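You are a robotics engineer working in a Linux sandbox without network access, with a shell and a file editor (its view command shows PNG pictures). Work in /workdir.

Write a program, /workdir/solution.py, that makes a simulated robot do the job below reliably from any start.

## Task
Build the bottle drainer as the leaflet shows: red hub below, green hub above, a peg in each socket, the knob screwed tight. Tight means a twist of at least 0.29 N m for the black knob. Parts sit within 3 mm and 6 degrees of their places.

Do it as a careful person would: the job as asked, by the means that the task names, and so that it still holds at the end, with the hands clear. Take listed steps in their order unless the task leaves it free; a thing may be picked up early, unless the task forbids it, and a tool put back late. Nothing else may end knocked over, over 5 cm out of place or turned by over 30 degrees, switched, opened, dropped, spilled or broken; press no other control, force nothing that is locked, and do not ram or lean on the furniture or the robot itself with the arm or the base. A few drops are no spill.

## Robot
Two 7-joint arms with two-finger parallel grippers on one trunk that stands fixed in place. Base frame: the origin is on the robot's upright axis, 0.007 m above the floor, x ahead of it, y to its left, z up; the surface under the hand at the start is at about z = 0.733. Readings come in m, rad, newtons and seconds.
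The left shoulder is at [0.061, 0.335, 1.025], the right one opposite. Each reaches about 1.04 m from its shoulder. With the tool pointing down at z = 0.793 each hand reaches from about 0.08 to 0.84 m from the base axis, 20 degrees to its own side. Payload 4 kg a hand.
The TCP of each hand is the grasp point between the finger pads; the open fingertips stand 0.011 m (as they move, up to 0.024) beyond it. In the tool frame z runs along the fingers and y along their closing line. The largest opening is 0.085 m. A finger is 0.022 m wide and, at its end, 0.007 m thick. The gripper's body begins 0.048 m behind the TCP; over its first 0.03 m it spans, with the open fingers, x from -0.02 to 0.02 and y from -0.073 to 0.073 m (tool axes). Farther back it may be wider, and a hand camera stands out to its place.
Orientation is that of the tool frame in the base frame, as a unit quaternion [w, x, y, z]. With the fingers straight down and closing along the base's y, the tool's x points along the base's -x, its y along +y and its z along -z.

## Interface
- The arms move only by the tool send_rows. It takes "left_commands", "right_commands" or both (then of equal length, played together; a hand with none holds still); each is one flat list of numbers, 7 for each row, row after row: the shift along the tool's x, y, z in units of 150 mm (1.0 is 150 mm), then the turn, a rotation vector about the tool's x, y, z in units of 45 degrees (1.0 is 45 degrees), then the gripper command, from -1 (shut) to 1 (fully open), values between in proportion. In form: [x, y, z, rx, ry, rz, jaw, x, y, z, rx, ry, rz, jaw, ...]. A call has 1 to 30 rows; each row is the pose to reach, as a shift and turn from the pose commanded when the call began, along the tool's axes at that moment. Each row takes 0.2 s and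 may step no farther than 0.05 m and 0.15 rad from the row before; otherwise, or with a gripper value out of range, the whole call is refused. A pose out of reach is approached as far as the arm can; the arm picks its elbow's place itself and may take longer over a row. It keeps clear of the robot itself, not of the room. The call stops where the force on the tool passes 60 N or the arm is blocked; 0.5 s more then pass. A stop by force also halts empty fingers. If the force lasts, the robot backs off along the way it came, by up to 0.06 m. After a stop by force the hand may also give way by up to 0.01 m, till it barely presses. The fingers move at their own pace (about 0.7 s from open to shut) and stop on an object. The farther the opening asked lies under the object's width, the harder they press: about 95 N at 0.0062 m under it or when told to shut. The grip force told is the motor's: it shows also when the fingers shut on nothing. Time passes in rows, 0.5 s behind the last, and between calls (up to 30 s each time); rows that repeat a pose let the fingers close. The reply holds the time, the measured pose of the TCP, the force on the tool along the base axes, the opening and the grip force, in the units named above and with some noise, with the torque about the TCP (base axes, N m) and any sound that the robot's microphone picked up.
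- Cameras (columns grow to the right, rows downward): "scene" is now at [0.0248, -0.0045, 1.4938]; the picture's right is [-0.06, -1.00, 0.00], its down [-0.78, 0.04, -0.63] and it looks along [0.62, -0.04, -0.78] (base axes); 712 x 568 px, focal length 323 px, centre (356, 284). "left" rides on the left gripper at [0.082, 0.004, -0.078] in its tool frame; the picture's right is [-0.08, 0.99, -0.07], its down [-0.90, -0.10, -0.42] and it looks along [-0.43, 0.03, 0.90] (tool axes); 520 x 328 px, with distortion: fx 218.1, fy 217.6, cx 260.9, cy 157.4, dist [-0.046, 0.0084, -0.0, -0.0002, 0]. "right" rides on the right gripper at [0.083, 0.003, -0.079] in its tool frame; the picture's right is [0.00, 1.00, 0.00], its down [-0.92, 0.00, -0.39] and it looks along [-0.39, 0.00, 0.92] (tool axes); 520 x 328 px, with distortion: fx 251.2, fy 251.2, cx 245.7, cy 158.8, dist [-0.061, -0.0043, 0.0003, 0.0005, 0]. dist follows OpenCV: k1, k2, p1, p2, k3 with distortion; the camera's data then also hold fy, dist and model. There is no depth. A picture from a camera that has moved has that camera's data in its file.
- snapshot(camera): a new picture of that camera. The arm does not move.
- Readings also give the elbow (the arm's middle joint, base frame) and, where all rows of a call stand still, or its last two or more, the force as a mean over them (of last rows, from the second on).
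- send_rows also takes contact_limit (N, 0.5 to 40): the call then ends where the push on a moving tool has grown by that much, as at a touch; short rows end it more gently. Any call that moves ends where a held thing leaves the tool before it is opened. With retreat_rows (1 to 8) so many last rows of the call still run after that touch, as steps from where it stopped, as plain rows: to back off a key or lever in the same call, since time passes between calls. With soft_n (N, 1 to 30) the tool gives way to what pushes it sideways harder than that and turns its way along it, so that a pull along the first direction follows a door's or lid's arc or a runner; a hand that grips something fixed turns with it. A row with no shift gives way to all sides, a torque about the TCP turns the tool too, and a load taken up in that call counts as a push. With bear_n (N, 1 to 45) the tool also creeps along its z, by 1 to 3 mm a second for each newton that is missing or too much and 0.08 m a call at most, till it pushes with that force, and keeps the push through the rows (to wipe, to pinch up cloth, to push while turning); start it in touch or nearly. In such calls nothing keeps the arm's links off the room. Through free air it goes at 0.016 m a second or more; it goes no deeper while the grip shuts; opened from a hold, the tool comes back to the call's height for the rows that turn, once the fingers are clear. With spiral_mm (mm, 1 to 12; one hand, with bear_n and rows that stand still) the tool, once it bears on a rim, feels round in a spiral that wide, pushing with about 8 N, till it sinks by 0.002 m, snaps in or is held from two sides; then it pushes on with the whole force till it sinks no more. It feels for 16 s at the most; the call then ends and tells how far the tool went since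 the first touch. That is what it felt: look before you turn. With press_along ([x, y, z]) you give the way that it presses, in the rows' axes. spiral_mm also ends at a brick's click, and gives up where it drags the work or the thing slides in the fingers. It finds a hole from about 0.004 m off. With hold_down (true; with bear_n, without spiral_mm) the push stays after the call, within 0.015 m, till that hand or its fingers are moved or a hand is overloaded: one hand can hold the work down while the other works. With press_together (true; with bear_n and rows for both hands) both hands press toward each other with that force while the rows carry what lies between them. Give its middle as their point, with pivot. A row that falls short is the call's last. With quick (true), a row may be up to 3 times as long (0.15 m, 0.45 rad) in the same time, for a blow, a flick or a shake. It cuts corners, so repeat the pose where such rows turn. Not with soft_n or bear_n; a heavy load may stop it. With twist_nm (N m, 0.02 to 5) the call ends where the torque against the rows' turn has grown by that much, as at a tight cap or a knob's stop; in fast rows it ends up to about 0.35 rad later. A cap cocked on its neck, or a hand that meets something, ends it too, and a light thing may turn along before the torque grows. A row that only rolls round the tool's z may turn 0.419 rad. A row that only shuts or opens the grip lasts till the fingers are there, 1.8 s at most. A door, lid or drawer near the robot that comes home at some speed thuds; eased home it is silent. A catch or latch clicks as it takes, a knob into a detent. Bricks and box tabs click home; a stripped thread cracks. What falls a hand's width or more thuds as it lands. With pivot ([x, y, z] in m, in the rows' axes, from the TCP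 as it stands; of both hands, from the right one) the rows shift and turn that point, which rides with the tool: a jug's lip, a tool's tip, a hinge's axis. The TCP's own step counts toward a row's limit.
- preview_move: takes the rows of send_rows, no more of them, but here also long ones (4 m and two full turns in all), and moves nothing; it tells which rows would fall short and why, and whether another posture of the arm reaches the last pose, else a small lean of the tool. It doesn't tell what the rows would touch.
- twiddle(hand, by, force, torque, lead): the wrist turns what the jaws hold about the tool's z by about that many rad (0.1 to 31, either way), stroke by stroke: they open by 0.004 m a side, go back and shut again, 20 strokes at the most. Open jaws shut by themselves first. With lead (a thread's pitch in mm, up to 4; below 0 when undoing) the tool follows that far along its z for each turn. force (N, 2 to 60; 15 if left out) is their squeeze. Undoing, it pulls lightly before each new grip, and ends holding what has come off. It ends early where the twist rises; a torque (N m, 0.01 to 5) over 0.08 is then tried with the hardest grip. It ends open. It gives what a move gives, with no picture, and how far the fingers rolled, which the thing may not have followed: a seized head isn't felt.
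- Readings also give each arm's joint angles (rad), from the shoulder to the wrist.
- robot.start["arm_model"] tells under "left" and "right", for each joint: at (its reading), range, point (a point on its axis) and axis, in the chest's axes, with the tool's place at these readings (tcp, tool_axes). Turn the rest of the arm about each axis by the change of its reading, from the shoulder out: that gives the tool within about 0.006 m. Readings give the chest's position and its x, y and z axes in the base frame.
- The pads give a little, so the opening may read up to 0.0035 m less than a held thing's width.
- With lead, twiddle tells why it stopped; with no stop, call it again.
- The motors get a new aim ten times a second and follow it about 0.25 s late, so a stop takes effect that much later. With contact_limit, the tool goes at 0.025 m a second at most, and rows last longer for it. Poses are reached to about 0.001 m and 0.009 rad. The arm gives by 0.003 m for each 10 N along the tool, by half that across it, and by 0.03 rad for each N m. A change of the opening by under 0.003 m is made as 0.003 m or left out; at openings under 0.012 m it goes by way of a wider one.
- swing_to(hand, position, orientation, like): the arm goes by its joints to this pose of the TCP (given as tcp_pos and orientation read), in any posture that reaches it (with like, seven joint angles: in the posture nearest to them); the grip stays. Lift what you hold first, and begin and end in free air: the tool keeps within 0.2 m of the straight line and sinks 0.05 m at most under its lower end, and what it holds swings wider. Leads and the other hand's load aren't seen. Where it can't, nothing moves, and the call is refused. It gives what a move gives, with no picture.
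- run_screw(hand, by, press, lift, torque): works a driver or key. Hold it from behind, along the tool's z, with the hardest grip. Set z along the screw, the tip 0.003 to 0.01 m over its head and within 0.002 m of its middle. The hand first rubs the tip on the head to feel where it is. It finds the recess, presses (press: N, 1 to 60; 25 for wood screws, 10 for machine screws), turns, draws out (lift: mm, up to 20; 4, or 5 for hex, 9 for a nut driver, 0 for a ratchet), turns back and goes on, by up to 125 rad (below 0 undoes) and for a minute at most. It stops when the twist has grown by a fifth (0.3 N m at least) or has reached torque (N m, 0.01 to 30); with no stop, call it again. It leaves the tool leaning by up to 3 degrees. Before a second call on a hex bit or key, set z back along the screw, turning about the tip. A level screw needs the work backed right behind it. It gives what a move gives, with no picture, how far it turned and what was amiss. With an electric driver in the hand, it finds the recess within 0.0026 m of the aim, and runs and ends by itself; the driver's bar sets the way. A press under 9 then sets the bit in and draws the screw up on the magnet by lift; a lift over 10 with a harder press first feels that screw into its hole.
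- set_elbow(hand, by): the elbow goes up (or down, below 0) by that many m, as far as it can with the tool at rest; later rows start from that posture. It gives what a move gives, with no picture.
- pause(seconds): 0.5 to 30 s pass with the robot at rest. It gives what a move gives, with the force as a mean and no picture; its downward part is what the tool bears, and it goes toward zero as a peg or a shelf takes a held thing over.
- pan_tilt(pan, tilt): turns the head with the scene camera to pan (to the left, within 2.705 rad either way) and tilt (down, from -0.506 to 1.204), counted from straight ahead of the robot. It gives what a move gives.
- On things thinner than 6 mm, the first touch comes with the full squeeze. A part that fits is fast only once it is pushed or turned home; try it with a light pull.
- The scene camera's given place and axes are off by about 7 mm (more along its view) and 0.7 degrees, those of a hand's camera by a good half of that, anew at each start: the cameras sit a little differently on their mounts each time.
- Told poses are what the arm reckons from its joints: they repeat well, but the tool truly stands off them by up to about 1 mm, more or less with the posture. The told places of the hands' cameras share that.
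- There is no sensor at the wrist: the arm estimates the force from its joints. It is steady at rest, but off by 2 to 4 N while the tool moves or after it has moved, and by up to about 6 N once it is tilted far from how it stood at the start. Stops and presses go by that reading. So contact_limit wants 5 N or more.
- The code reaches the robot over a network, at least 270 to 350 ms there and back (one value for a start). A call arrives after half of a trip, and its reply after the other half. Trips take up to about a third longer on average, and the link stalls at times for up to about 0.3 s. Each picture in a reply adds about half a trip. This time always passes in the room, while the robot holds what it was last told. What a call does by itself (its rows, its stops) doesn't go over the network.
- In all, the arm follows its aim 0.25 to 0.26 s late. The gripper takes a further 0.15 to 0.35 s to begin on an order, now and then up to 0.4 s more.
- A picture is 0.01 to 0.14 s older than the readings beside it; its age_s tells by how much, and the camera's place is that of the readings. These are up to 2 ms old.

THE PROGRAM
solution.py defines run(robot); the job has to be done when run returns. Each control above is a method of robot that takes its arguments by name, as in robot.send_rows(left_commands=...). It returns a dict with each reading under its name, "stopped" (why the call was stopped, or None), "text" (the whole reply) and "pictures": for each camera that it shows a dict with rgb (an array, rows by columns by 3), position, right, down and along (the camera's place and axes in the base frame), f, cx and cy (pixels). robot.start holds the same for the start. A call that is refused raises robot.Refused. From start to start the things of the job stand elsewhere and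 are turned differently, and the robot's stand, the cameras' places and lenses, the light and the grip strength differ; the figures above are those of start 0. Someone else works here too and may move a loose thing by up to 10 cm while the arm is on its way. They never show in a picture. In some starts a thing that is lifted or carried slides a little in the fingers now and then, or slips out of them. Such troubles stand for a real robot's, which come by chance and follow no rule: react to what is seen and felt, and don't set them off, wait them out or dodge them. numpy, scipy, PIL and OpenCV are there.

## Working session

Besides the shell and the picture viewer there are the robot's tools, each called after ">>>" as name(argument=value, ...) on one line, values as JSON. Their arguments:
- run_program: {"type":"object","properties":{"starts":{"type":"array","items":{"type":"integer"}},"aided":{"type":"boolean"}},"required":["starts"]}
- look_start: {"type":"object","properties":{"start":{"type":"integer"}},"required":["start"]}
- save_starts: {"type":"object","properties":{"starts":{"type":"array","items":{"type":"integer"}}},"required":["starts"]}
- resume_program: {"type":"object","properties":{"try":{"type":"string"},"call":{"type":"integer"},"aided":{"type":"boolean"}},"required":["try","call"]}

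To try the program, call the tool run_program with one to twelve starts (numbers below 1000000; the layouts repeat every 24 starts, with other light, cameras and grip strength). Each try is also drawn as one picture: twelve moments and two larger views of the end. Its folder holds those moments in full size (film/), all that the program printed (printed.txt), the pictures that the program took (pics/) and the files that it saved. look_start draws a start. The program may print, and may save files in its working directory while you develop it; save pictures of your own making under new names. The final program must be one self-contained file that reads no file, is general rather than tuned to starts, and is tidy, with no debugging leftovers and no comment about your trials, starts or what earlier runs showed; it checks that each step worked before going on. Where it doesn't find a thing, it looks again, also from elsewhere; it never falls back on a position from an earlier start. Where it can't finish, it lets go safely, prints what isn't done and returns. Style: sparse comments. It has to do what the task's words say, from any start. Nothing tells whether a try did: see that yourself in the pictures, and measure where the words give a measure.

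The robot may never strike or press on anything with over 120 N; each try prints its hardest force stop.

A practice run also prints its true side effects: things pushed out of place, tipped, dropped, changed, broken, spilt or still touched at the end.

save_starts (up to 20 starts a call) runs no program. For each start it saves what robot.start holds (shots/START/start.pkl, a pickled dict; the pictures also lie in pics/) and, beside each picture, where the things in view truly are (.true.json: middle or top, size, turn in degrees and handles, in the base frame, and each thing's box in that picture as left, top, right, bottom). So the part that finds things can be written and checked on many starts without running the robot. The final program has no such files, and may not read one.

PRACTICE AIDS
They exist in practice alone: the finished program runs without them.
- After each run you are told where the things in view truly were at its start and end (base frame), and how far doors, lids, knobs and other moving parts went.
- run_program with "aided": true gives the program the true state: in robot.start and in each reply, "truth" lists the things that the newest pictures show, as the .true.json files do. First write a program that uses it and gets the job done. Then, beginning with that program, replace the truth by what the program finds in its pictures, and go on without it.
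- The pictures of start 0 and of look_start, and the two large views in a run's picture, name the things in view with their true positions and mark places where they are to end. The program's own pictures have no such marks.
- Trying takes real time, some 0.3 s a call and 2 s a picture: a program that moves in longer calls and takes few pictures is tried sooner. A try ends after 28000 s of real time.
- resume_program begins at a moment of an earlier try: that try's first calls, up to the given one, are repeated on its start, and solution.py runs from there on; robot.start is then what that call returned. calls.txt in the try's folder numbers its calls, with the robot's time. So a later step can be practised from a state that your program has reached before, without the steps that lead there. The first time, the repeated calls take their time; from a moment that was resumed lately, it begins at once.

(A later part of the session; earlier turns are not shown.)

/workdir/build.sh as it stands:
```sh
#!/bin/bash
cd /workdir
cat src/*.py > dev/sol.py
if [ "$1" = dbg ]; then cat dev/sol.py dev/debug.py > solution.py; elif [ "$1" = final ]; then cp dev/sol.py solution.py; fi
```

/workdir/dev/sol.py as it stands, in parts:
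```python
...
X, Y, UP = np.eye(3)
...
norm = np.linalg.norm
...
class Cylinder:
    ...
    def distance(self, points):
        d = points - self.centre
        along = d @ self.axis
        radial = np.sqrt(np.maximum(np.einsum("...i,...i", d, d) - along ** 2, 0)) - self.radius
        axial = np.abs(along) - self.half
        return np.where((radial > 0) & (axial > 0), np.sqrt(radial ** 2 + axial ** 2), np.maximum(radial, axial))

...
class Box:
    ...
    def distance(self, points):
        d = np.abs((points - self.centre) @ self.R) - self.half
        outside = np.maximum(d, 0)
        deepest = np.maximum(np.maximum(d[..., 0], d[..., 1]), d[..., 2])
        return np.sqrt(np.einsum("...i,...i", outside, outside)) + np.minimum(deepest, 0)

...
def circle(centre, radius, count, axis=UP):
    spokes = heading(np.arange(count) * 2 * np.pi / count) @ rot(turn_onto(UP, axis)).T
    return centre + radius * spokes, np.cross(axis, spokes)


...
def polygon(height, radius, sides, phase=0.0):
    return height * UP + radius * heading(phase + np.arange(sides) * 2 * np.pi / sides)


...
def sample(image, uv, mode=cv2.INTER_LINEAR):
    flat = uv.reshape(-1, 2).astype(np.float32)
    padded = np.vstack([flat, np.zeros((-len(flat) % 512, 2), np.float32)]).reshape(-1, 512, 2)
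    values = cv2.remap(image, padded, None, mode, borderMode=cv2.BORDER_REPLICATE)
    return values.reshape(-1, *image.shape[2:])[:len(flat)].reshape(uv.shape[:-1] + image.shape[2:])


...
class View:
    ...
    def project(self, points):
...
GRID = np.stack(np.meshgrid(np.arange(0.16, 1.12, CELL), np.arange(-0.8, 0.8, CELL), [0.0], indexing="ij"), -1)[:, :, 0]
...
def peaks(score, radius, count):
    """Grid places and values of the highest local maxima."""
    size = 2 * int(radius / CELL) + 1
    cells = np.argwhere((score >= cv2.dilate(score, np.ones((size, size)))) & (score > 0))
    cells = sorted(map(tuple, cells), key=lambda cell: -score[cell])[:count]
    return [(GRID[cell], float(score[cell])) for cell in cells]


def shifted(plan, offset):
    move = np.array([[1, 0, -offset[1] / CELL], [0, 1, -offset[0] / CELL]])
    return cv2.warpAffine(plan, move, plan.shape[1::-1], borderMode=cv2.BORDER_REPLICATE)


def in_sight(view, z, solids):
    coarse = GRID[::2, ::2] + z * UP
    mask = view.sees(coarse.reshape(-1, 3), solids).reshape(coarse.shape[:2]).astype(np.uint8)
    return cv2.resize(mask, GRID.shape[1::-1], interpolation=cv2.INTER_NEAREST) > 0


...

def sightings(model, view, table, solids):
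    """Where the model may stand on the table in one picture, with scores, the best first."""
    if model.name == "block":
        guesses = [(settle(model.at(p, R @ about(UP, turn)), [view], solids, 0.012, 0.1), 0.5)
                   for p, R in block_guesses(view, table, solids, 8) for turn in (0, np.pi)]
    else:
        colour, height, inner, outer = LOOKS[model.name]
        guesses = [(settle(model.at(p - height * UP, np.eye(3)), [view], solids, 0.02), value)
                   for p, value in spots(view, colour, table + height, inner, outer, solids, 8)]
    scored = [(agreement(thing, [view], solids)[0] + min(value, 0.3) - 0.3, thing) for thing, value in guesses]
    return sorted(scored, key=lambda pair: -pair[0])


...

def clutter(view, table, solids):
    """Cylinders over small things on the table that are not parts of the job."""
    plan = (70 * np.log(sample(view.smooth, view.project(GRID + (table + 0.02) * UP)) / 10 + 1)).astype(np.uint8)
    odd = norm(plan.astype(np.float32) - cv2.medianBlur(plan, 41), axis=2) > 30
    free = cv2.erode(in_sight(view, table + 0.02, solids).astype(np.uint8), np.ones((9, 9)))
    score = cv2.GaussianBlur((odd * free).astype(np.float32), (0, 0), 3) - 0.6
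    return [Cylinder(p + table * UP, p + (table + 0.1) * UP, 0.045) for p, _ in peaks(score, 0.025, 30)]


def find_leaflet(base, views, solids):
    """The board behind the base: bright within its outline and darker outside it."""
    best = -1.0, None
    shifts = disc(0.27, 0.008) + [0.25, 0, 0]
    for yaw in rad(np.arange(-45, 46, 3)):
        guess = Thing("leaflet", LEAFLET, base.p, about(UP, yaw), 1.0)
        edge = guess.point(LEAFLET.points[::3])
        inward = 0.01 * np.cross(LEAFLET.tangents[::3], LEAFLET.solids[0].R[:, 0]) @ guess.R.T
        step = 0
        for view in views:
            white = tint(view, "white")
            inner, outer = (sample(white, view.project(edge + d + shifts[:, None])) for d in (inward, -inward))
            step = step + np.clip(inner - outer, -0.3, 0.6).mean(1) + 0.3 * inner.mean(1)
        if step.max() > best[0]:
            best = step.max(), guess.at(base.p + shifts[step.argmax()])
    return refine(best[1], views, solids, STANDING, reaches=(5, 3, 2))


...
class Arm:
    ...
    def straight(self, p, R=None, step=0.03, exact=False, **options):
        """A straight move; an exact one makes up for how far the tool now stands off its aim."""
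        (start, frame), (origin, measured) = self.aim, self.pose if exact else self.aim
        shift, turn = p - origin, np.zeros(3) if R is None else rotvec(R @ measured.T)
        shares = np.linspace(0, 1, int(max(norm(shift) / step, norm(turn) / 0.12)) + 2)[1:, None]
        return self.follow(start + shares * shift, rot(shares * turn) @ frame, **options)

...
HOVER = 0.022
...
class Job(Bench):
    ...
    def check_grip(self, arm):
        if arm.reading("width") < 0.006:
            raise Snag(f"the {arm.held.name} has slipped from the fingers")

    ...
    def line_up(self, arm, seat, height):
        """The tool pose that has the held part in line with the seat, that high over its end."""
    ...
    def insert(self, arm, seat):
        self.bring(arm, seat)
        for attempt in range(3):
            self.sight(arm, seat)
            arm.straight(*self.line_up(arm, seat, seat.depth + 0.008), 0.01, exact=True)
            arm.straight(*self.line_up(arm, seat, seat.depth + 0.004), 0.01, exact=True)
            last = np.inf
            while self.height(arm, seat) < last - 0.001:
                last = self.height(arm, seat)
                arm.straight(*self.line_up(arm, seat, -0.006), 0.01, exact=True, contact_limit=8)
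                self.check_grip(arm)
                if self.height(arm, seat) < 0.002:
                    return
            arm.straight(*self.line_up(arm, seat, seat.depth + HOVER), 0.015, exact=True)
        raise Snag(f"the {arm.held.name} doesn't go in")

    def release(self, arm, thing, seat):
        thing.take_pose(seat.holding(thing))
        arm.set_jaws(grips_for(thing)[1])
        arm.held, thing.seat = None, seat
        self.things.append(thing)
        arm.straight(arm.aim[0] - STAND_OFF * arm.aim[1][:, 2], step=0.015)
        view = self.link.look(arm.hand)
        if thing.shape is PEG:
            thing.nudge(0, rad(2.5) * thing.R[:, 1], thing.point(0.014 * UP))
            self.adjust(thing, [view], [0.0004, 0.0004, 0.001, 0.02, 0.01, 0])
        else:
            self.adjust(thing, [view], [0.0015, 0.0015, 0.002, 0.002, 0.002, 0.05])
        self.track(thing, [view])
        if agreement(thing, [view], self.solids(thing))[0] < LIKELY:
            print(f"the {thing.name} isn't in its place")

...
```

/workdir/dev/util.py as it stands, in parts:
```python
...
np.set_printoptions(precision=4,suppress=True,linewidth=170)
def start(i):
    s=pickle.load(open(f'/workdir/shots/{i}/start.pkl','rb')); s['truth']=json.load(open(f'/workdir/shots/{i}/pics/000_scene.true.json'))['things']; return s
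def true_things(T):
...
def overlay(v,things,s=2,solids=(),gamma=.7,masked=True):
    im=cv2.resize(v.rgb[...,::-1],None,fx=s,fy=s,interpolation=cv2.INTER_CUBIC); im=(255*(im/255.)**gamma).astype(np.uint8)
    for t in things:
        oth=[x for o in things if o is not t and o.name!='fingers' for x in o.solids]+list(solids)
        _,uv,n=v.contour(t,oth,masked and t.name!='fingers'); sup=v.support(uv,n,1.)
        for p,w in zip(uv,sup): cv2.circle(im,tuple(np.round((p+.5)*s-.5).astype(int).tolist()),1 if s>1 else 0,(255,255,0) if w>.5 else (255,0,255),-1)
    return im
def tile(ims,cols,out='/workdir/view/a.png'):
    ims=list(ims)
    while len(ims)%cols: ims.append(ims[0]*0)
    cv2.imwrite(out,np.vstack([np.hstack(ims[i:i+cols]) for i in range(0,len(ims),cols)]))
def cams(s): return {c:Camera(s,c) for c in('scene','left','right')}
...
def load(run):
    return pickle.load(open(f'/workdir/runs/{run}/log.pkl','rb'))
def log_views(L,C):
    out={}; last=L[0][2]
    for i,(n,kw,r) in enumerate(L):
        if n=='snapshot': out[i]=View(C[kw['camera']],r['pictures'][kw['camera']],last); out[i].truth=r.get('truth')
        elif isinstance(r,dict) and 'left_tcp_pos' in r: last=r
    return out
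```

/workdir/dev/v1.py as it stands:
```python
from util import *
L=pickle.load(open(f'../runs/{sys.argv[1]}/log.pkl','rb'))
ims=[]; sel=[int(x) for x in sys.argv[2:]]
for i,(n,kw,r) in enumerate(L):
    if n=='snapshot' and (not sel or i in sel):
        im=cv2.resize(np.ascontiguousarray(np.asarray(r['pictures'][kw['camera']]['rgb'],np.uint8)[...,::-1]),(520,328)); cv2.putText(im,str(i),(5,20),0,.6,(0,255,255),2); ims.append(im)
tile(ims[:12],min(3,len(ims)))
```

```bash
cd /workdir; cat > dbg.sh <<'E'
#!/bin/bash
# dbg.sh run [from] [to]
awk -v a=${2:-0} -v b=${3:-99999} '/^  #/{n=substr($1,2)+0} n>=a&&n<=b' /workdir/runs/$1/debug.txt | grep -v "snapshot\|preview_move.*\[\]$" | sed -e "s/send_rows //; s/_commands//; s/'//g; s/ T \[[^]]*\]//; s/ t [0-9.]* / /; s/the force on the tool changed by as much as was asked.*/TOUCH/; s/, /,/g" | cut -c1-${W:-230}
E
chmod +x dbg.sh; ./dbg.sh 011_start17 0 6;  ./dbg.sh 011_start17 30
```

```text
  #1 preview_move {left: 18} [every row is in reach]
  #2 {left: 18} p [0.2822,0.7674,1.0843] F [0.8,1.9,-0.2] w 0.0853 0.0 q [1.4,-0.7,1.7,1.2,0.7,1.7,1.3] 
  #3 swing_to {hand: left,position: [0.28,0.77,1.08],orientation: [0.0,0.94,-0.34,0.0],like: [-1.46,0.48,-0.63,1.18,0.28,1.56,1.58]} p [0.2824,0.767,1.0848] F [2.3,1.9,0.0] w 0.0853 0.1 q [-1.4,0.5,-0.6,1.2,0.3,1.6,1.6] 
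  #4 preview_move {right: 18} [every row is in reach]
  #5 {right: 18} p [0.283,-0.7661,1.0855] F [0.5,-1.2,0.4] w 0.0853 0.1 q [-1.0,0.4,0.2,1.2,-0.1,1.5,1.8] 
  #30 preview_move {right: 20} [every row is in reach]
  #31 {right: 20} p [0.5895,0.1122,0.9651] F [-0.2,0.4,-1.1] w 0.0853 0.0 q [0.7,0.8,-0.2,1.2,0.7,1.0,2.3] 
SEARCH block 0.83 block at [ 0.7164 -0.0558  0.7579] tilt 0.0
SEARCH block 0.83 block at [ 0.7164 -0.0558  0.7579] tilt 0.0
SEARCH red hub 0.78 red hub err [-0.7  0.4  0.3] tilt 0.0/0 dyaw -0.3
SEARCH green hub 0.75 green hub err [-0.6  0.7 -0.3] tilt 0.0/0 dyaw 0.3
SEARCH knob 0.74 knob err [-0.2 -0.3 -0.9] tilt 0.0/0 dyaw -0.8
SURVEY base err [-0.4  0.6 -1.4] tilt 0.0/0 dyaw 0.3
SURVEY red hub err [-0.6  0.2  0.2] tilt 0.0/0 dyaw -0.3
SURVEY green hub err [-0.6  0.6 -0.4] tilt 0.0/0 dyaw 0.3
SURVEY knob err [ 0.  -0.2 -1. ] tilt 0.0/0 dyaw -0.5
CLUTTER [[0.2,0.3],[0.4,-0.25],[0.67,-0.69],[0.34,-0.08],[0.47,-0.8],[0.36,0.58],[0.74,-0.64],[0.76,-0.8],[0.42,-0.36],[0.77,-0.73],[0.38,-0.04],[0.36,-0.13],[0.78,-0.67],[0.43,-0.72],[0.63,-0.76],[0.46,-0.32],[0.49,0.72],[0.73,-0
  #33 {right: 1} p [0.5888,0.1118,0.9647] F [0.7,-0.4,-1.1] w 0.0725 0.2 q [0.7,0.8,-0.2,1.2,0.7,1.0,2.3] 
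  #34 preview_move {right: 27} [every row is in reach]
  #35 {right: 30} p [0.504,-0.1289,0.85] F [0.2,0.6,0.4] w 0.0725 0.2 q [0.2,1.2,0.2,0.9,-0.5,1.9,-0.4] 
GRASP red hub right
TRACK red hub True ag 0.85 vis 1.00 d [ 1.7 -0.9  0. ] r [-0.   0.   0.1] | red hub err [ 1.2 -0.8  0.2] tilt 0.0/0 dyaw -0.3
  #37 {right: 1} p [0.4985,-0.1274,0.8426] F [-0.6,1.2,-0.5] w 0.0725 0.1 q [0.2,1.2,0.2,0.9,-0.5,1.9,-0.4] 
  #38 {right: 6,contact_limit: 8} p [0.4602,-0.1142,0.8062] F [1.4,1.3,-0.3] w 0.0725 0.1 q [0.3,1.1,0.2,1.1,-0.5,1.7,-0.3] 
TRACK red hub True ag 0.78 vis 1.73 d [-0.1  0.1 -0.1] r [-0.  0. -0.] | red hub err [ 1.1 -0.6  0.1] tilt 0.0/0 dyaw -0.3
  #40 {right: 1} p [0.4609,-0.1141,0.8062] F [1.5,0.7,-0.1] w 0.0452 92.3 q [0.3,1.1,0.2,1.1,-0.5,1.7,-0.4] 
  #41 {right: 4} p [0.4607,-0.1144,0.8429] F [1.0,0.3,-2.6] w 0.0452 92.2 q [0.3,1.1,0.2,1.1,-0.5,1.8,-0.4] 
HOLD phi 48 ag 0.71 vis 0.95 d [ 0.2 -0.2  0.2] r [ 0.1  0.3 -0.1] | red hub err [ 1.6 -0.4 -0.5] tilt 0.4/0 dyaw -0.3
  #43 preview_move {right: 28} [every row is in reach]
  #44 {right: 27} p [0.6157,0.1109,1.0294] F [0.1,-0.6,-0.4] w 0.0452 92.3 q [1.0,0.8,-0.1,1.0,0.9,1.2,1.6] 
HOLD phi 48 ag 0.74 vis 0.98 d [-0.5  0.1  0.3] r [ 0.1 -0.3  0.1] | red hub err [-1.6  1.1  0.2] tilt 0.4/0 dyaw 0.3
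TRACK base True ag 0.69 vis 0.25 d [-0.1  0.5 -0. ] r [-0. -0.  0.] | base err [-0.5  1.2 -1.4] tilt 0.0/0 dyaw 0.3
  #46 {right: 2} p [0.616,0.1103,1.0158] F [0.9,-1.7,0.6] w 0.0452 91.6 q [1.0,0.8,-0.0,1.0,0.9,1.2,1.5] 
  #47 {right: 1} p [0.616,0.1108,1.0118] F [1.0,-0.9,-0.3] w 0.0452 91.6 q [1.0,0.8,-0.0,1.1,0.9,1.2,1.5] 
  #48 {right: 19,contact_limit: 8} p [0.6157,0.1113,0.8348] F [1.4,-2.1,1.3] w 0.0452 91.1 q [1.0,1.0,0.0,1.2,1.0,0.9,1.2] ["stopped in row 19 (right hand): TOUCH
INSERTED red hub h 0.6
  #49 {right: 1} p [0.6157,0.1113,0.8348] F [1.6,-2.1,1.0] w 0.0719 0.2 q [1.0,1.0,0.0,1.2,1.0,0.9,1.2] 
  #50 {right: 5} p [0.5692,0.1243,0.878] F [2.1,-1.5,-0.6] w 0.0719 0.0 q [1.1,0.9,0.0,1.3,1.0,1.0,1.2] 
ADJUST ag 0.70 vis 0.91 d [-0.4 -0.   0.9] r [-0. -0. -1.] | red hub err [-1.9  1.2 -0.2] tilt 0.0/0 dyaw -0.6
TRACK base True ag 0.77 vis 0.90 d [0.1 0.1 0.1] r [ 0.  -0.   0.1] | red hub err [-1.8  1.2 -0. ] tilt 0.0/0 dyaw -0.6
  #52 {right: 1} p [0.5696,0.1241,0.8784] F [2.0,-1.8,-0.7] w 0.0299 0.1 q [1.1,0.9,0.0,1.3,1.0,1.0,1.2] 
  #53 preview_move {right: 24} [every row is in reach]
  #54 {right: 11} p [0.6388,-0.002,0.8973] F [1.6,-1.5,1.4] w 0.0296 0.0 q [0.8,0.9,-0.0,1.1,0.8,1.1,1.3] 
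GRASP peg right
TRACK block True ag 0.77 vis 0.61 d [0.4 0.4 0.1] r [-0.  -0.   0.2] | peg err [ 0.   0.  -0.8] tilt 0.0/0
  #56 {right: 1} p [0.6438,-0.006,0.8884] F [1.2,-0.7,1.2] w 0.0296 0.0 q [0.8,0.9,-0.0,1.1,0.8,1.1,1.3] 
  #57 {right: 6,contact_limit: 8} p [0.6718,-0.0274,0.8474] F [-0.7,-1.9,1.0] w 0.0296 0.0 q [0.8,1.0,0.0,1.2,0.8,1.0,1.3] 
TRACK block True ag 0.76 vis 1.06 d [ 0.1 -0.1  0.1] r [ 0. -0.  0.] | peg err [ 0.1 -0.1 -0.7] tilt 0.0/0
  #59 {right: 1} p [0.6717,-0.027,0.8475] F [-1.0,-2.0,1.3] w 0.0113 95.9 q [0.8,1.0,0.0,1.2,0.8,1.0,1.3] 
  #60 {right: 5} p [0.6717,-0.028,0.8991] F [0.1,-2.3,-1.5] w 0.0113 95.7 q [0.7,0.9,-0.0,1.1,0.8,1.1,1.4] 
HOLD phi 40 ag 0.89 vis 0.55 d [ 0.5 -0.   0.4] r [-0.  0.  0.] | peg err [-0.1  0.  -0.8] tilt 0.3/0
  #62 preview_move {right: 9} [every row is in reach]
  #63 {right: 8} p [0.7282,0.0488,0.8999] F [1.1,-0.1,0.5] w 0.0113 96.0 q [0.3,1.2,-0.6,0.5,0.3,1.3,2.5] 
HOLD phi 40 ag 0.71 vis 0.74 d [-0.5  0.   0.2] r [-0.  -0.1  0. ] | peg err [-0.1  0.9 -0.6] tilt 40.1/40
TRACK base True ag 0.86 vis 0.30 d [ 1.3 -0.2 -0. ] r [0.  0.  0.3] | red hub err [-0.5  1.1 -0. ] tilt 0.0/0 dyaw -0.2
ADJUST ag 0.84 vis 0.30 d [ 0.1 -0.   0. ] r [0.  0.  0.1] | red hub err [-0.4  1.  -0. ] tilt 0.0/0 dyaw -0.2
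  #65 {right: 2} p [0.7216,0.0532,0.8893] F [1.7,1.0,-0.1] w 0.0113 95.5 q [0.3,1.2,-0.6,0.5,0.3,1.3,2.5] 
  #66 {right: 1} p [0.7192,0.0541,0.8864] F [1.8,0.5,-0.3] w 0.0113 95.8 q [0.3,1.2,-0.6,0.5,0.3,1.2,2.5] 
  #67 {right: 4,contact_limit: 8} p [0.7013,0.0646,0.8615] F [3.3,-3.2,4.1] w 0.0113 96.0 q [0.3,1.1,-0.6,0.7,0.3,1.1,2.4] 
INSERTED peg h -1.5
  #68 {right: 1} p [0.7012,0.0647,0.8615] F [0.9,-1.7,0.6] w 0.0299 0.0 q [0.3,1.1,-0.6,0.7,0.3,1.1,2.4] 
  #69 {right: 5} p [0.6913,0.0461,0.9186] F [1.5,0.4,0.1] w 0.0299 0.0 q [0.3,1.1,-0.6,0.7,0.3,1.2,2.4] 
ADJUST ag 0.73 vis 0.77 d [ 0.1 -0.1  0.1] r [-0.2  0.1  0.2] | peg err [0.3 0.6 1. ] tilt 42.5/43
TRACK base True ag 0.76 vis 0.68 d [-0.6 -0.   0.4] r [-0. -0. -0.] | peg err [-0.3  0.5  1.5] tilt 42.5/43
  #71 preview_move {right: 24} [every row is in reach]
  #72 {right: 24} p [0.282,-0.7644,1.0842] F [1.9,0.2,0.3] w 0.0299 0.2 q [-1.1,0.4,0.0,1.2,-0.0,1.5,1.8] 
  #73 {left: 1} p [0.2818,0.7668,1.0847] F [1.9,0.3,0.2] w 0.0299 0.0 q [-1.0,0.4,0.2,1.2,-0.1,1.5,0.2] 
  #74 preview_move {left: 26} [every row is in reach]
  #75 {left: 24} p [0.6571,0.001,0.9042] F [0.5,-0.6,-0.8] w 0.0299 0.1 q [0.0,0.9,-0.6,1.3,0.2,0.7,0.7] 
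GRASP peg left
TRACK block True ag 0.71 vis 0.75 d [ 0.4  0.  -0.1] r [-0.  -0.  -0.6] | peg err [ 5.4 46.3 -0.9] tilt 0.0/0
  #77 {left: 1} p [0.6612,-0.0012,0.8949] F [-0.5,1.0,-0.1] w 0.0299 0.0 q [0.0,0.9,-0.6,1.3,0.2,0.7,0.7] 
  #78 {left: 6,contact_limit: 8} p [0.6728,-0.0266,0.8466] F [0.0,1.3,-0.2] w 0.0299 0.0 q [0.1,1.0,-0.6,1.2,0.2,0.6,0.7] 
TRACK block True ag 0.69 vis 1.28 d [-0.3 -0.2 -0.1] r [-0.  -0.   0.4] | peg err [ 4.9 45.8 -1. ] tilt 0.0/0
  #80 {left: 1} p [0.6728,-0.0263,0.8459] F [0.7,0.7,-0.6] w 0.0 76.3 q [0.1,1.0,-0.6,1.2,0.2,0.6,0.7] 
SNAG the peg has slipped from the fingers
Traceback (most recent call last):
  File "solution.py",line 1528,in run
    _run(_SPY)
    ~~~~^^^^^^
  File "solution.py",line 1493,in run
    Job(robot).build()
    ~~~~~~~~~~~~~~~~^^
  File "solution.py",line 1479,in build
    sockets.remove(self.install([t for t in self.things if t.shape is PEG and t.root is not base],sockets))
                   ~~~~~~~~~~~~^^^^^^^^^^^^^^^^^^^^^^^^^^^^^^^^^^^^^^^^^^^^^^^^^^^^^^^^^^^^^^^^^^^^^^^^^^^^
  File "solution.py",line 1415,in install
    arm,thing,seat = self.pick(things,seats)
                       ~~~~~~~~~^^^^^^^^^^^^^^^
  File "solution.py",line 1306,in pick
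    self.grasp(arm,thing,thing.seen_from(*at),source.travel)
    ~~~~~~~~~~^^^^^^^^^^^^^^^^^^^^^^^^^^^^^^^^^^^^^^^^^^^^^^^^^
  File "solution.py",line 1547,in g
    b = before(*a,**k); r = f(*a,**k); after(r,b,*a,**k); return r
                             ~^^^^^^^^^
  File "solution.py",line 1332,in grasp
    self.check_grip(arm)
    ~~~~~~~~~~~~~~~^^^^^
  File "solution.py",line 1339,in check_grip
    raise Snag(f"the {arm.held.name} has slipped from the fingers")
<run_path>.Snag: the peg has slipped from the fingers
```

```bash
cd /workdir && cat > dev/ed.py <<'E'
import glob
def find(a):
    fs=[f for f in glob.glob('/workdir/src/*.py')+['/workdir/dev/debug.py'] if a in open(f).read()]
    assert len(fs)==1,(a,fs); s=open(fs[0]).read(); assert s.count(a)==1,(a,s.count(a)); return fs[0],s
def sub(a,b):
    f,s=find(a); open(f,'w').write(s.replace(a,b))
def between(a,b,new):
    f,s=find(a); i=s.index(a); j=s.index(b,i+1) if b else len(s); open(f,'w').write(s[:i]+new+s[j:])
E
cd dev; python - <<'E'
from ed import *
sub('''for thing, value in guesses]
''','''for thing, value in guesses
              if not overlaps(thing, solids)]
''')
sub('''def sightings(''','''def overlaps(thing, solids):
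    centres = np.array([solid.centre for solid in thing.solids])
    return any(solid.distance(centres).min() < 0.002 for solid in solids)


def sightings(''')
between('def clutter(','def find_leaflet','''def clutter(view, table, solids):
    """Cylinders over small things on the table that are not parts of the job."""
    plan = cv2.GaussianBlur(np.log(sample(view.smooth, view.project(GRID + (table + 0.02) * UP)) + 10), (0, 0), 1.5)
    unlike = np.sort([norm(plan - shifted(plan, offset), axis=2) for offset in polygon(0, 0.065, 12)], 0)[2]
    free = cv2.erode(in_sight(view, table + 0.02, solids).astype(np.uint8), np.ones((9, 9)))
    score = cv2.GaussianBlur(np.float32((unlike > 0.45) * free), (0, 0), 2.5) - 0.5
    return [Cylinder(p + table * UP, p + (table + 0.1) * UP, 0.045) for p, _ in peaks(score, 0.02, 20)]


''')
between('''            last = np.inf
''','''            arm.straight(*self.line_up(arm, seat, seat.depth + HOVER)''','''            if self.push_home(arm, seat):
                return
''')
sub('''    def release(''','''    def push_home(self, arm, seat):
        """Lowers the part along the seat till it bears on something; tells whether that is the seat's end."""
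        for _ in range(6):
            before = self.height(arm, seat)
            aim = min(before, 0) - 0.005
            touched = not arm.straight(*self.line_up(arm, seat, aim), 0.01, exact=True, contact_limit=8)
            self.check_grip(arm)
            height = self.height(arm, seat)
            if height < 0.002 and (touched or height > aim + 0.002):
                return True
            if height > before - 0.001:
                break
        return False

    def release(''')
E
sed -i 's/preview_move.\*\\\[\\\]\$/every row is in/' ../dbg.sh; cd ..; ./build.sh dbg; cd dev; cat > t10.py <<'E'
from util import *
ims=[]
for run in sys.argv[1:]:
    L=load(run); S=L[0][2]; C=cams(S); V=log_views(L,C); scene=list(V.values())[0]; T=true_things(scene.truth); b=T['drainer base']
    th=list(T.values())+[find_leaflet(b,[scene],b.solids)]
    im=overlay(scene,[],1)
    for c in clutter(scene,b.p[2],[s for t in th for s in t.bulk]): cv2.circle(im,tuple(scene.project(c.a+.02*UP).astype(int).tolist()),14,(255,255,0),1)
    ims.append(cv2.resize(im[60:440],None,fx=.7,fy=.7,interpolation=cv2.INTER_AREA))
tile(ims,3)
E
python t10.py 010_start{1,6,9,14,19,23}
```

```text
Traceback (most recent call last):
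  File "/workdir/dev/t10.py", line 4, in <module>
    L=load(run); S=L[0][2]; C=cams(S); V=log_views(L,C); scene=list(V.values())[0]; T=true_things(scene.truth); b=T['drainer base']
                                                                                      ~~~~~~~~~~~^^^^^^^^^^^^^
  File "/workdir/dev/util.py", line 14, in true_things
    Q=P[6*k:6*k+6]; d=Q[2]+Q[5]-Q[0]-Q[3]; out['block%d'%k]=Thing('block',FULL_BLOCK,[*Q.mean(0)[:2],z],about(UP,np.arctan2(d[1],d[0])),s)
                                                                          ^^^^^^^^^^
NameError: name 'FULL_BLOCK' is not defined
```

View /workdir/view/a.png

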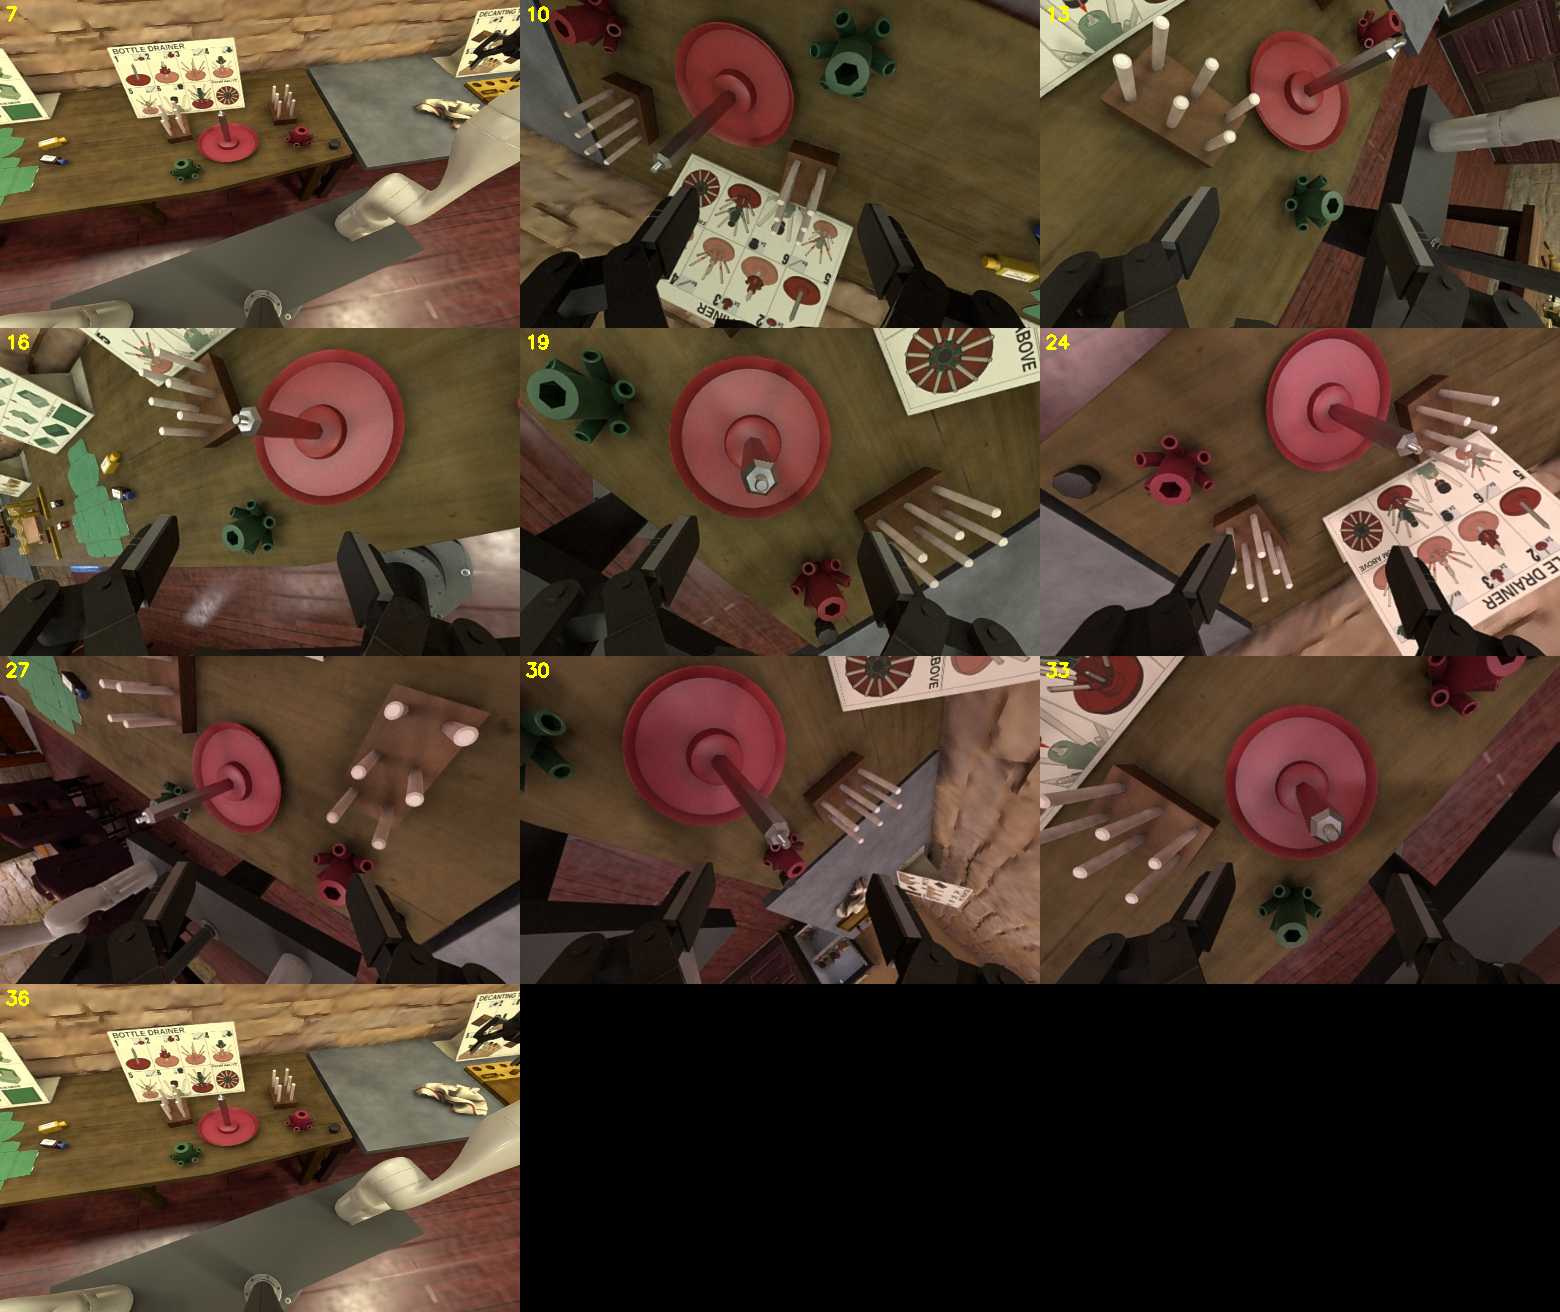

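>>> run_program(starts=[17], aided=true)

```text
start 17: the program ran to its end; ended at 562 s after 323 calls; force stops 0; side effects: bt knob is still touched; picture: runs/012_start17/film.png
truly, at the start (base frame, m): drainer base middle [0.622, 0.108, 0.842], turned -149.0 degrees; white peg middle [0.483, 0.368, 0.808], turned -62.0 degrees; white peg middle [0.53, 0.379, 0.808], turned -160.0 degrees; white peg middle [0.577, 0.39, 0.808], turned 92.0 degrees; white peg middle [0.493, 0.324, 0.808], turned 129.0 degrees; white peg middle [0.54, 0.334, 0.808], turned 126.0 degrees; white peg middle [0.587, 0.345, 0.808], turned -30.0 degrees; red hub middle [0.455, -0.111, 0.781], turned -92.0 degrees; white peg middle [0.672, -0.027, 0.808], turned -29.0 degrees; white peg middle [0.72, -0.033, 0.808], turned 167.0 degrees; white peg middle [0.767, -0.039, 0.808], turned -80.0 degrees; white peg middle [0.667, -0.073, 0.808], turned 165.0 degrees; white peg middle [0.714, -0.079, 0.808], turned 62.0 degrees; white peg middle [0.762, -0.084, 0.808], turned 131.0 degrees; green hub middle [0.425, 0.041, 0.781], turned -49.0 degrees; black knob middle [0.596, -0.211, 0.757], turned -165.0 degrees
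truly, at the end (base frame, m): drainer base middle [0.621, 0.108, 0.842], turned -148.0 degrees; white peg middle [0.589, 0.048, 0.911], turned -76.0 degrees; white peg middle [0.586, 0.165, 0.911], turned -166.0 degrees; white peg middle [0.616, 0.175, 0.829], turned 79.0 degrees; white peg middle [0.654, 0.167, 0.911], turned 104.0 degrees; white peg middle [0.554, 0.105, 0.911], turned 100.0 degrees; white peg middle [0.566, 0.069, 0.829], turned -64.0 degrees; red hub middle [0.622, 0.108, 0.81], turned -25.0 degrees; white peg middle [0.683, 0.079, 0.829], turned 16.0 degrees; white peg middle [0.627, 0.04, 0.829], turned 137.0 degrees; white peg middle [0.657, 0.049, 0.911], turned -123.0 degrees; white peg middle [0.677, 0.146, 0.829], turned 116.0 degrees; white peg middle [0.56, 0.137, 0.829], turned 91.0 degrees; white peg middle [0.689, 0.109, 0.911], turned 100.0 degrees; green hub middle [0.622, 0.107, 0.891], turned -28.0 degrees; black knob middle [0.62, 0.106, 0.978], turned -56.0 degrees
the peg isn't in its place
the peg isn't in its place
le "solution.py", line 1543, in run
    _run(_SPY)
    ~~~~^^^^^^
  File "solution.py", line 1508, in run
    Job(robot).build()
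    ~~~~~~~~~~~~~~~~^^
  File "solution.py", line 1495, in build
    self.install([self.parts["knob"]], [Seat(base, (STUD_TOP - KNOB_ENTRY) * UP, np.eye(3), KNOB_ENTRY)])
    ~~~~~~~~~~~~^^^^^^^^^^^^^^^^^^^^^^^^^^^^^^^^^^^^^^^^^^^^^^^^^^^^^^^^^^^^^^^^^^^^^^^^^^^^^^^^^^^^^^^^^
  File "solution.py", line 1431, in install
    self.insert(arm, seat)
    ~~~~~~~~~~~^^^^^^^^^^^
  File "solution.py", line 1562, in g
    b = before(*a, **k); r = f(*a, **k); after(r, b, *a, **k); return r
                             ~^^^^^^^^^
  File "solution.py", line 1391, in insert
    self.sight(arm, seat)
    ~~~~~~~~~~^^^^^^^^^^^
  File "solution.py", line 1381, in sight
    raise Snag(f"the {seat.host.root.name} isn't where it was")
<run_path>.Snag: the base isn't where it was

calls 324 real 396 cpu 19
```

```bash
cd /workdir; sed -i 's/^def start(i):/FULL_BLOCK=group(new_family(Thing("block",BLOCK,[0,0,0],np.eye(3),1.))).shape\ndef start(i):/' dev/util.py; grep -v "^  #" runs/012_start17/debug.txt | grep "ADJUST\|INSERTED\|HOLD\|TRACK base\|SNAG\|ROUTE\|SEARCH" | sed 's/  */ /g' | cut -c1-150 | awk 'NR<=8 || NR>50'; grep -c "fall short" runs/012_start17/debug.txt; ./dbg.sh 012_start17 308 | head -14; cd dev; grep -n snapshot ../runs/012_start17/debug.txt | tail -9 | cut -d'#' -f2 | cut -d' ' -f1 | xargs python v1.py 012_start17
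```

```text
SEARCH block 0.82 block at [ 0.7165 -0.0558 0.758 ] tilt 0.0
SEARCH block 0.82 block at [0.5349 0.3567 0.7574] tilt 0.0
SEARCH red hub 0.77 red hub err [-0.5 0.1 0.4] tilt 0.0/0 dyaw -0.3
SEARCH green hub 0.76 green hub err [-0.5 0.5 -0.2] tilt 0.0/0 dyaw 0.2
SEARCH knob 0.75 knob err [-0.1 -0.6 -0.6] tilt 0.0/0 dyaw 1.2
HOLD phi 48 ag 0.69 vis 0.99 d [-0.3 -0. 1.4] r [-0.1 -0.2 0. ] | red hub err [ 1. 0.5 -1.5] tilt 0.2/0 dyaw -0.2
HOLD phi 48 ag 0.61 vis 0.94 d [-0.1 0.3 -0. ] r [-0.2 -0.1 0.1] | red hub err [-1.3 2.2 -1.3] tilt 0.6/0 dyaw 0.9
TRACK base True ag 0.81 vis 0.26 d [-0.3 0.7 -0. ] r [-0. -0. 0.1] | base err [-0.7 1.2 -1.3] tilt 0.0/0 dyaw 0.5
INSERTED peg h -1.9
ADJUST ag 0.25 vis 0.77 d [-0. 0. 0.] r [ 0. -0. 0.] | peg err [-1.5 3.5 0.2] tilt 42.5/43
TRACK base True ag 0.75 vis 0.91 d [ 0.3 0.3 -0.3] r [-0. 0. 3.3] | peg err [ 0.8 0.6 -0. ] tilt 42.5/43
HOLD phi 15 ag 0.82 vis 0.94 d [ 0.3 -0.1 -0.1] r [ 0.1 -0. 0.1] | green hub err [0.3 2.1 0. ] tilt 0.1/0 dyaw -0.0
HOLD phi 15 ag 0.48 vis 0.93 d [0.1 0.5 0.4] r [-0.1 0. 0.3] | green hub err [ 1. 1.1 -0.1] tilt 0.3/0 dyaw 2.5
TRACK base True ag 0.77 vis 0.73 d [ 0.2 0.3 -0. ] r [ 0. 0. -0.3] | base err [ 0.2 0.4 -1.6] tilt 0.0/0 dyaw 2.4
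INSERTED green hub h 1.2
ADJUST ag 0.87 vis 0.99 d [-0.2 0.3 1.3] r [ 0. 0. -2.7] | green hub err [0. 0.7 0.5] tilt 0.0/0 dyaw -0.3
TRACK base True ag 0.81 vis 0.94 d [-0.1 -0. -0. ] r [ 0. 0. -0.1] | green hub err [-0.1 0.7 0.5] tilt 0.0/0 dyaw -0.4
HOLD phi 60 ag 0.82 vis 0.79 d [ 0.4 0. -0.4] r [ 0. 0.1 -0. ] | peg err [-0.3 0.6 -1.3] tilt 0.1/0
HOLD phi 60 ag 0.66 vis 0.79 d [0.5 0.1 0.3] r [-0. 0.1 0. ] | peg err [-1.2 -0.5 -0.7] tilt 40.3/40
TRACK base True ag 0.74 vis 0.11 d [ 0.4 -0.1 -0.1] r [-0. 0. -0.] | green hub err [0.3 0.6 0.4] tilt 0.0/0 dyaw -0.4
ADJUST ag 0.00 vis 0.00 d [0. 0. 0.] r [ 0. -0. 0.] | green hub err [0.3 0.6 0.4] tilt 0.0/0 dyaw -0.4
INSERTED peg h -2.5
ADJUST ag 0.81 vis 0.74 d [ 0.3 -0.1 0.3] r [ 0.1 -0.1 -0.1] | peg err [0.4 0.1 0.7] tilt 42.4/43
TRACK base True ag 0.76 vis 0.38 d [-1.3 -0.4 -0. ] r [ 0. -0. 0.3] | peg err [-0.9 0.1 0.6] tilt 42.4/43
HOLD phi 30 ag 0.72 vis 0.69 d [-0.8 -0.7 0.5] r [ 0.3 -0.3 -0.2] | peg err [ 1.1 0.5 -0.5] tilt 0.5/1
HOLD phi 30 ag 0.64 vis 0.71 d [-0.5 -0. 0.3] r [ 0. -0.2 -0. ] | peg err [ 0.6 0.7 -0.5] tilt 40.1/40
TRACK base True ag 0.69 vis 0.54 d [0.6 0.5 0.1] r [-0. -0. -0.4] | green hub err [0.6 0.6 0.5] tilt 0.1/0 dyaw -0.6
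ADJUST ag 0.84 vis 0.49 d [-0. -0. 0.] r [ 0. 0. -0.5] | green hub err [0.6 0.6 0.6] tilt 0.1/0 dyaw -1.1
INSERTED peg h -1.4
ADJUST ag 0.73 vis 0.77 d [-0.1 -0.1 -0.1] r [ 0.2 -0.2 -0.2] | peg err [-0.4 0.9 0.3] tilt 42.6/43
TRACK base True ag 0.68 vis 0.78 d [-0.1 -0.1 0.2] r [-0. -0. -0.] | peg err [-0.5 0.8 0.5] tilt 42.6/43
HOLD phi 20 ag 0.80 vis 0.66 d [ 0.6 -0.3 0.6] r [ 0.1 0. -0. ] | peg err [-0.3 0.5 -1.8] tilt 0.1/0
HOLD phi 20 ag 0.70 vis 0.66 d [-0.1 -0. 0.1] r [ 0. -0. -0.] | peg err [-0.4 -0.9 -2. ] tilt 40.0/40
TRACK base True ag 0.79 vis 0.75 d [-0.3 -0.1 -0.2] r [-0. -0. 0.3] | green hub err [-0.7 0.4 0.6] tilt 0.2/0 dyaw 0.2
ADJUST ag 0.85 vis 0.73 d [-0. 0.1 -0.1] r [-0. -0. -0.6] | green hub err [-0.8 0.6 0.5] tilt 0.3/0 dyaw -0.4
INSERTED peg h -3.0
ADJUST ag 0.70 vis 0.77 d [-0.1 -0.4 -0.3] r [ 0.2 -0.1 0. ] | peg err [-1.1 0.3 0.2] tilt 42.3/43
TRACK base True ag 0.78 vis 0.95 d [-0.1 -0.2 0. ] r [0. 0. 0.1] | peg err [-1.3 0.2 0.2] tilt 42.3/43
HOLD phi 10 ag 0.70 vis 0.57 d [-0.5 -0.3 0.3] r [ 0.1 -0.2 -0. ] | peg err [-0. 1. -1.6] tilt 0.1/0
HOLD phi 10 ag 0.64 vis 0.60 d [-0. -0.2 -0.2] r [ 0.1 0. -0. ] | peg err [ 0.2 0.2 -0.4] tilt 40.0/40
TRACK base True ag 0.73 vis 0.89 d [ 0.1 -0.5 -0.5] r [ 0. -0. -0.2] | green hub err [-0.7 0.9 0. ] tilt 0.6/0 dyaw 0.5
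ADJUST ag 0.80 vis 0.93 d [-0.1 -0.3 -0.3] r [ 0. -0. -0.] | green hub err [-0.9 0.6 -0.3] tilt 1.0/0 dyaw 0.4
INSERTED peg h -1.6
ADJUST ag 0.64 vis 0.75 d [0.1 0. 0.1] r [0. 0.2 0. ] | peg err [-0.6 1. -0.2] tilt 42.4/43
TRACK base True ag 0.74 vis 0.95 d [0.7 0.5 0.2] r [ 0. -0. 0.3] | peg err [0.1 1.2 0. ] tilt 42.4/43
HOLD phi 10 ag 0.74 vis 0.67 d [-0.8 -0.2 0.4] r [ 0.1 -0.4 -0. ] | peg err [ 0.1 0.9 -1.5] tilt 0.5/0
HOLD phi 10 ag 0.70 vis 0.67 d [-0.4 -0. 0.2] r [ 0. -0.1 -0. ] | peg err [ 1. 0.3 -0.6] tilt 40.3/40
TRACK base True ag 0.74 vis 0.88 d [0.1 0. 0.1] r [ 0. -0. 0.1] | green hub err [-1.1 0.1 -0. ] tilt 1.7/0 dyaw -1.2
ADJUST ag 0.76 vis 0.78 d [ 0.1 -0.2 0. ] r [0. 0. 1.] | green hub err [-1. -0.1 -0. ] tilt 3.0/0 dyaw -0.2
INSERTED peg h -1.7
ADJUST ag 0.63 vis 0.77 d [-0.1 0. 0.1] r [-0.3 -0.3 -0.3] | peg err [ 0.8 -0. -0.2] tilt 42.7/43
TRACK base True ag 0.73 vis 0.94 d [-0.3 0.2 0.1] r [ 0. -0. -0.3] | peg err [ 0.2 0.3 -0.2] tilt 42.8/43
HOLD phi 10 ag 0.68 vis 0.67 d [-0.7 0. 0.5] r [-0. -0.4 0. ] | peg err [ 0.3 1.3 -0.9] tilt 0.6/0
HOLD phi 9 ag 0.67 vis 0.67 d [-0.3 -0.1 0.2] r [ 0.1 -0.2 -0. ] | peg err [ 0.3 -0.7 -1.8] tilt 40.3/41
TRACK base True ag 0.64 vis 0.83 d [ 0.2 -0.5 -0.1] r [-0. 0. 0.] | green hub err [-0. -0.4 -0.4] tilt 5.1/0 dyaw 1.5
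ADJUST ag 0.77 vis 0.87 d [-0.1 0.2 -0.1] r [-0. 0. -1.2] | green hub err [-0.1 -0.1 -0.7] tilt 8.9/0 dyaw 0.3
INSERTED peg h -2.0
ADJUST ag 0.48 vis 0.77 d [-0.1 -0.2 -0.2] r [ 0.4 -0.3 0.4] | peg err [-0.8 2.3 -2.3] tilt 44.7/42
TRACK base True ag 0.38 vis 0.91 d [ 0.6 -0.5 0. ] r [0. 0. 0.] | peg err [-0.5 2.3 -3.3] tilt 45.1/42
HOLD phi 20 ag 0.60 vis 1.00 d [-0.1 -0.2 0.6] r [ 0.1 0.1 -0. ] | knob err [ 0.5 -1.2 -1. ] tilt 0.2/0 dyaw 0.2
HOLD phi 20 ag 0.43 vis 0.88 d [-0.3 -0.1 0.3] r [ 0.1 0. -0. ] | knob err [ 2.4 1.9 -1. ] tilt 1.9/2 dyaw 0.5
TRACK base False ag 0.29 vis 0.75 d [0. 0. 0.] r [0. 0. 0.] | base err [ 0.8 -0.7 -2.6] tilt 7.7/0 dyaw 2.4
SNAG the base isn't where it was
0
ADJUST ag 0.48 vis 0.77 d [-0.1 -0.2 -0.2] r [ 0.4 -0.3  0.4] | peg err [-0.8  2.3 -2.3] tilt 44.7/42
TRACK base True ag 0.38 vis 0.91 d [ 0.6 -0.5  0. ] r [0. 0. 0.] | peg err [-0.5  2.3 -3.3] tilt 45.1/42
  #310 {left: 16} p [0.2808,0.7654,1.0857] F [-0.1,1.0,-0.4] w 0.0304 0.0 q [-1.5,0.5,-0.7,1.2,0.3,1.6,1.2] 
  #311 {right: 1} p [0.282,-0.7653,1.0843] F [-0.4,0.0,0.9] w 0.0647 0.1 q [-1.5,0.5,-0.7,1.2,0.3,1.6,1.5] 
  #313 {right: 19} p [0.5992,-0.1847,0.8361] F [1.7,-1.0,0.2] w 0.0647 0.1 q [0.1,1.0,-0.7,1.1,0.8,1.5,0.6] 
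GRASP knob right
TRACK knob True ag 0.82 vis 1.00 d [ 0.6 -0.3 -0. ] r [ 0.  -0.  -0.1] | knob err [ 0.5 -0.5 -0.7] tilt 0.0/0 dyaw 0.4
  #315 {right: 1} p [0.599,-0.1898,0.827] F [0.5,-1.6,-0.8] w 0.0647 0.1 q [0.1,1.0,-0.7,1.2,0.8,1.4,0.6] 
  #316 {right: 6,contact_limit: 8} p [0.5971,-0.2077,0.7744] F [0.2,-1.5,1.2] w 0.0647 0.2 q [0.1,1.1,-0.7,1.2,0.9,1.3,0.5] 
TRACK knob True ag 0.75 vis 2.00 d [-0.2 -0.2  0.2] r [ 0.   0.  -0.2] | knob err [ 0.4 -0.7 -0.5] tilt 0.0/0 dyaw 0.2
  #318 {right: 1} p [0.5977,-0.2075,0.7753] F [0.2,-1.6,4.0] w 0.04 83.8 q [0.1,1.1,-0.7,1.2,0.9,1.3,0.5] 
  #319 {right: 4} p [0.5973,-0.2076,0.8113] F [0.5,-2.0,-1.0] w 0.04 83.9 q [0.1,1.0,-0.7,1.2,0.9,1.4,0.6] 
HOLD phi 20 ag 0.60 vis 1.00 d [-0.1 -0.2  0.6] r [ 0.1  0.1 -0. ] | knob err [ 0.5 -1.2 -1. ] tilt 0.2/0 dyaw 0.2
  #322 {right: 16} p [0.6168,0.1069,0.9963] F [-1.4,-0.1,0.2] w 0.04 83.5 q [0.4,1.0,-1.0,0.9,1.1,1.4,2.2] 
```

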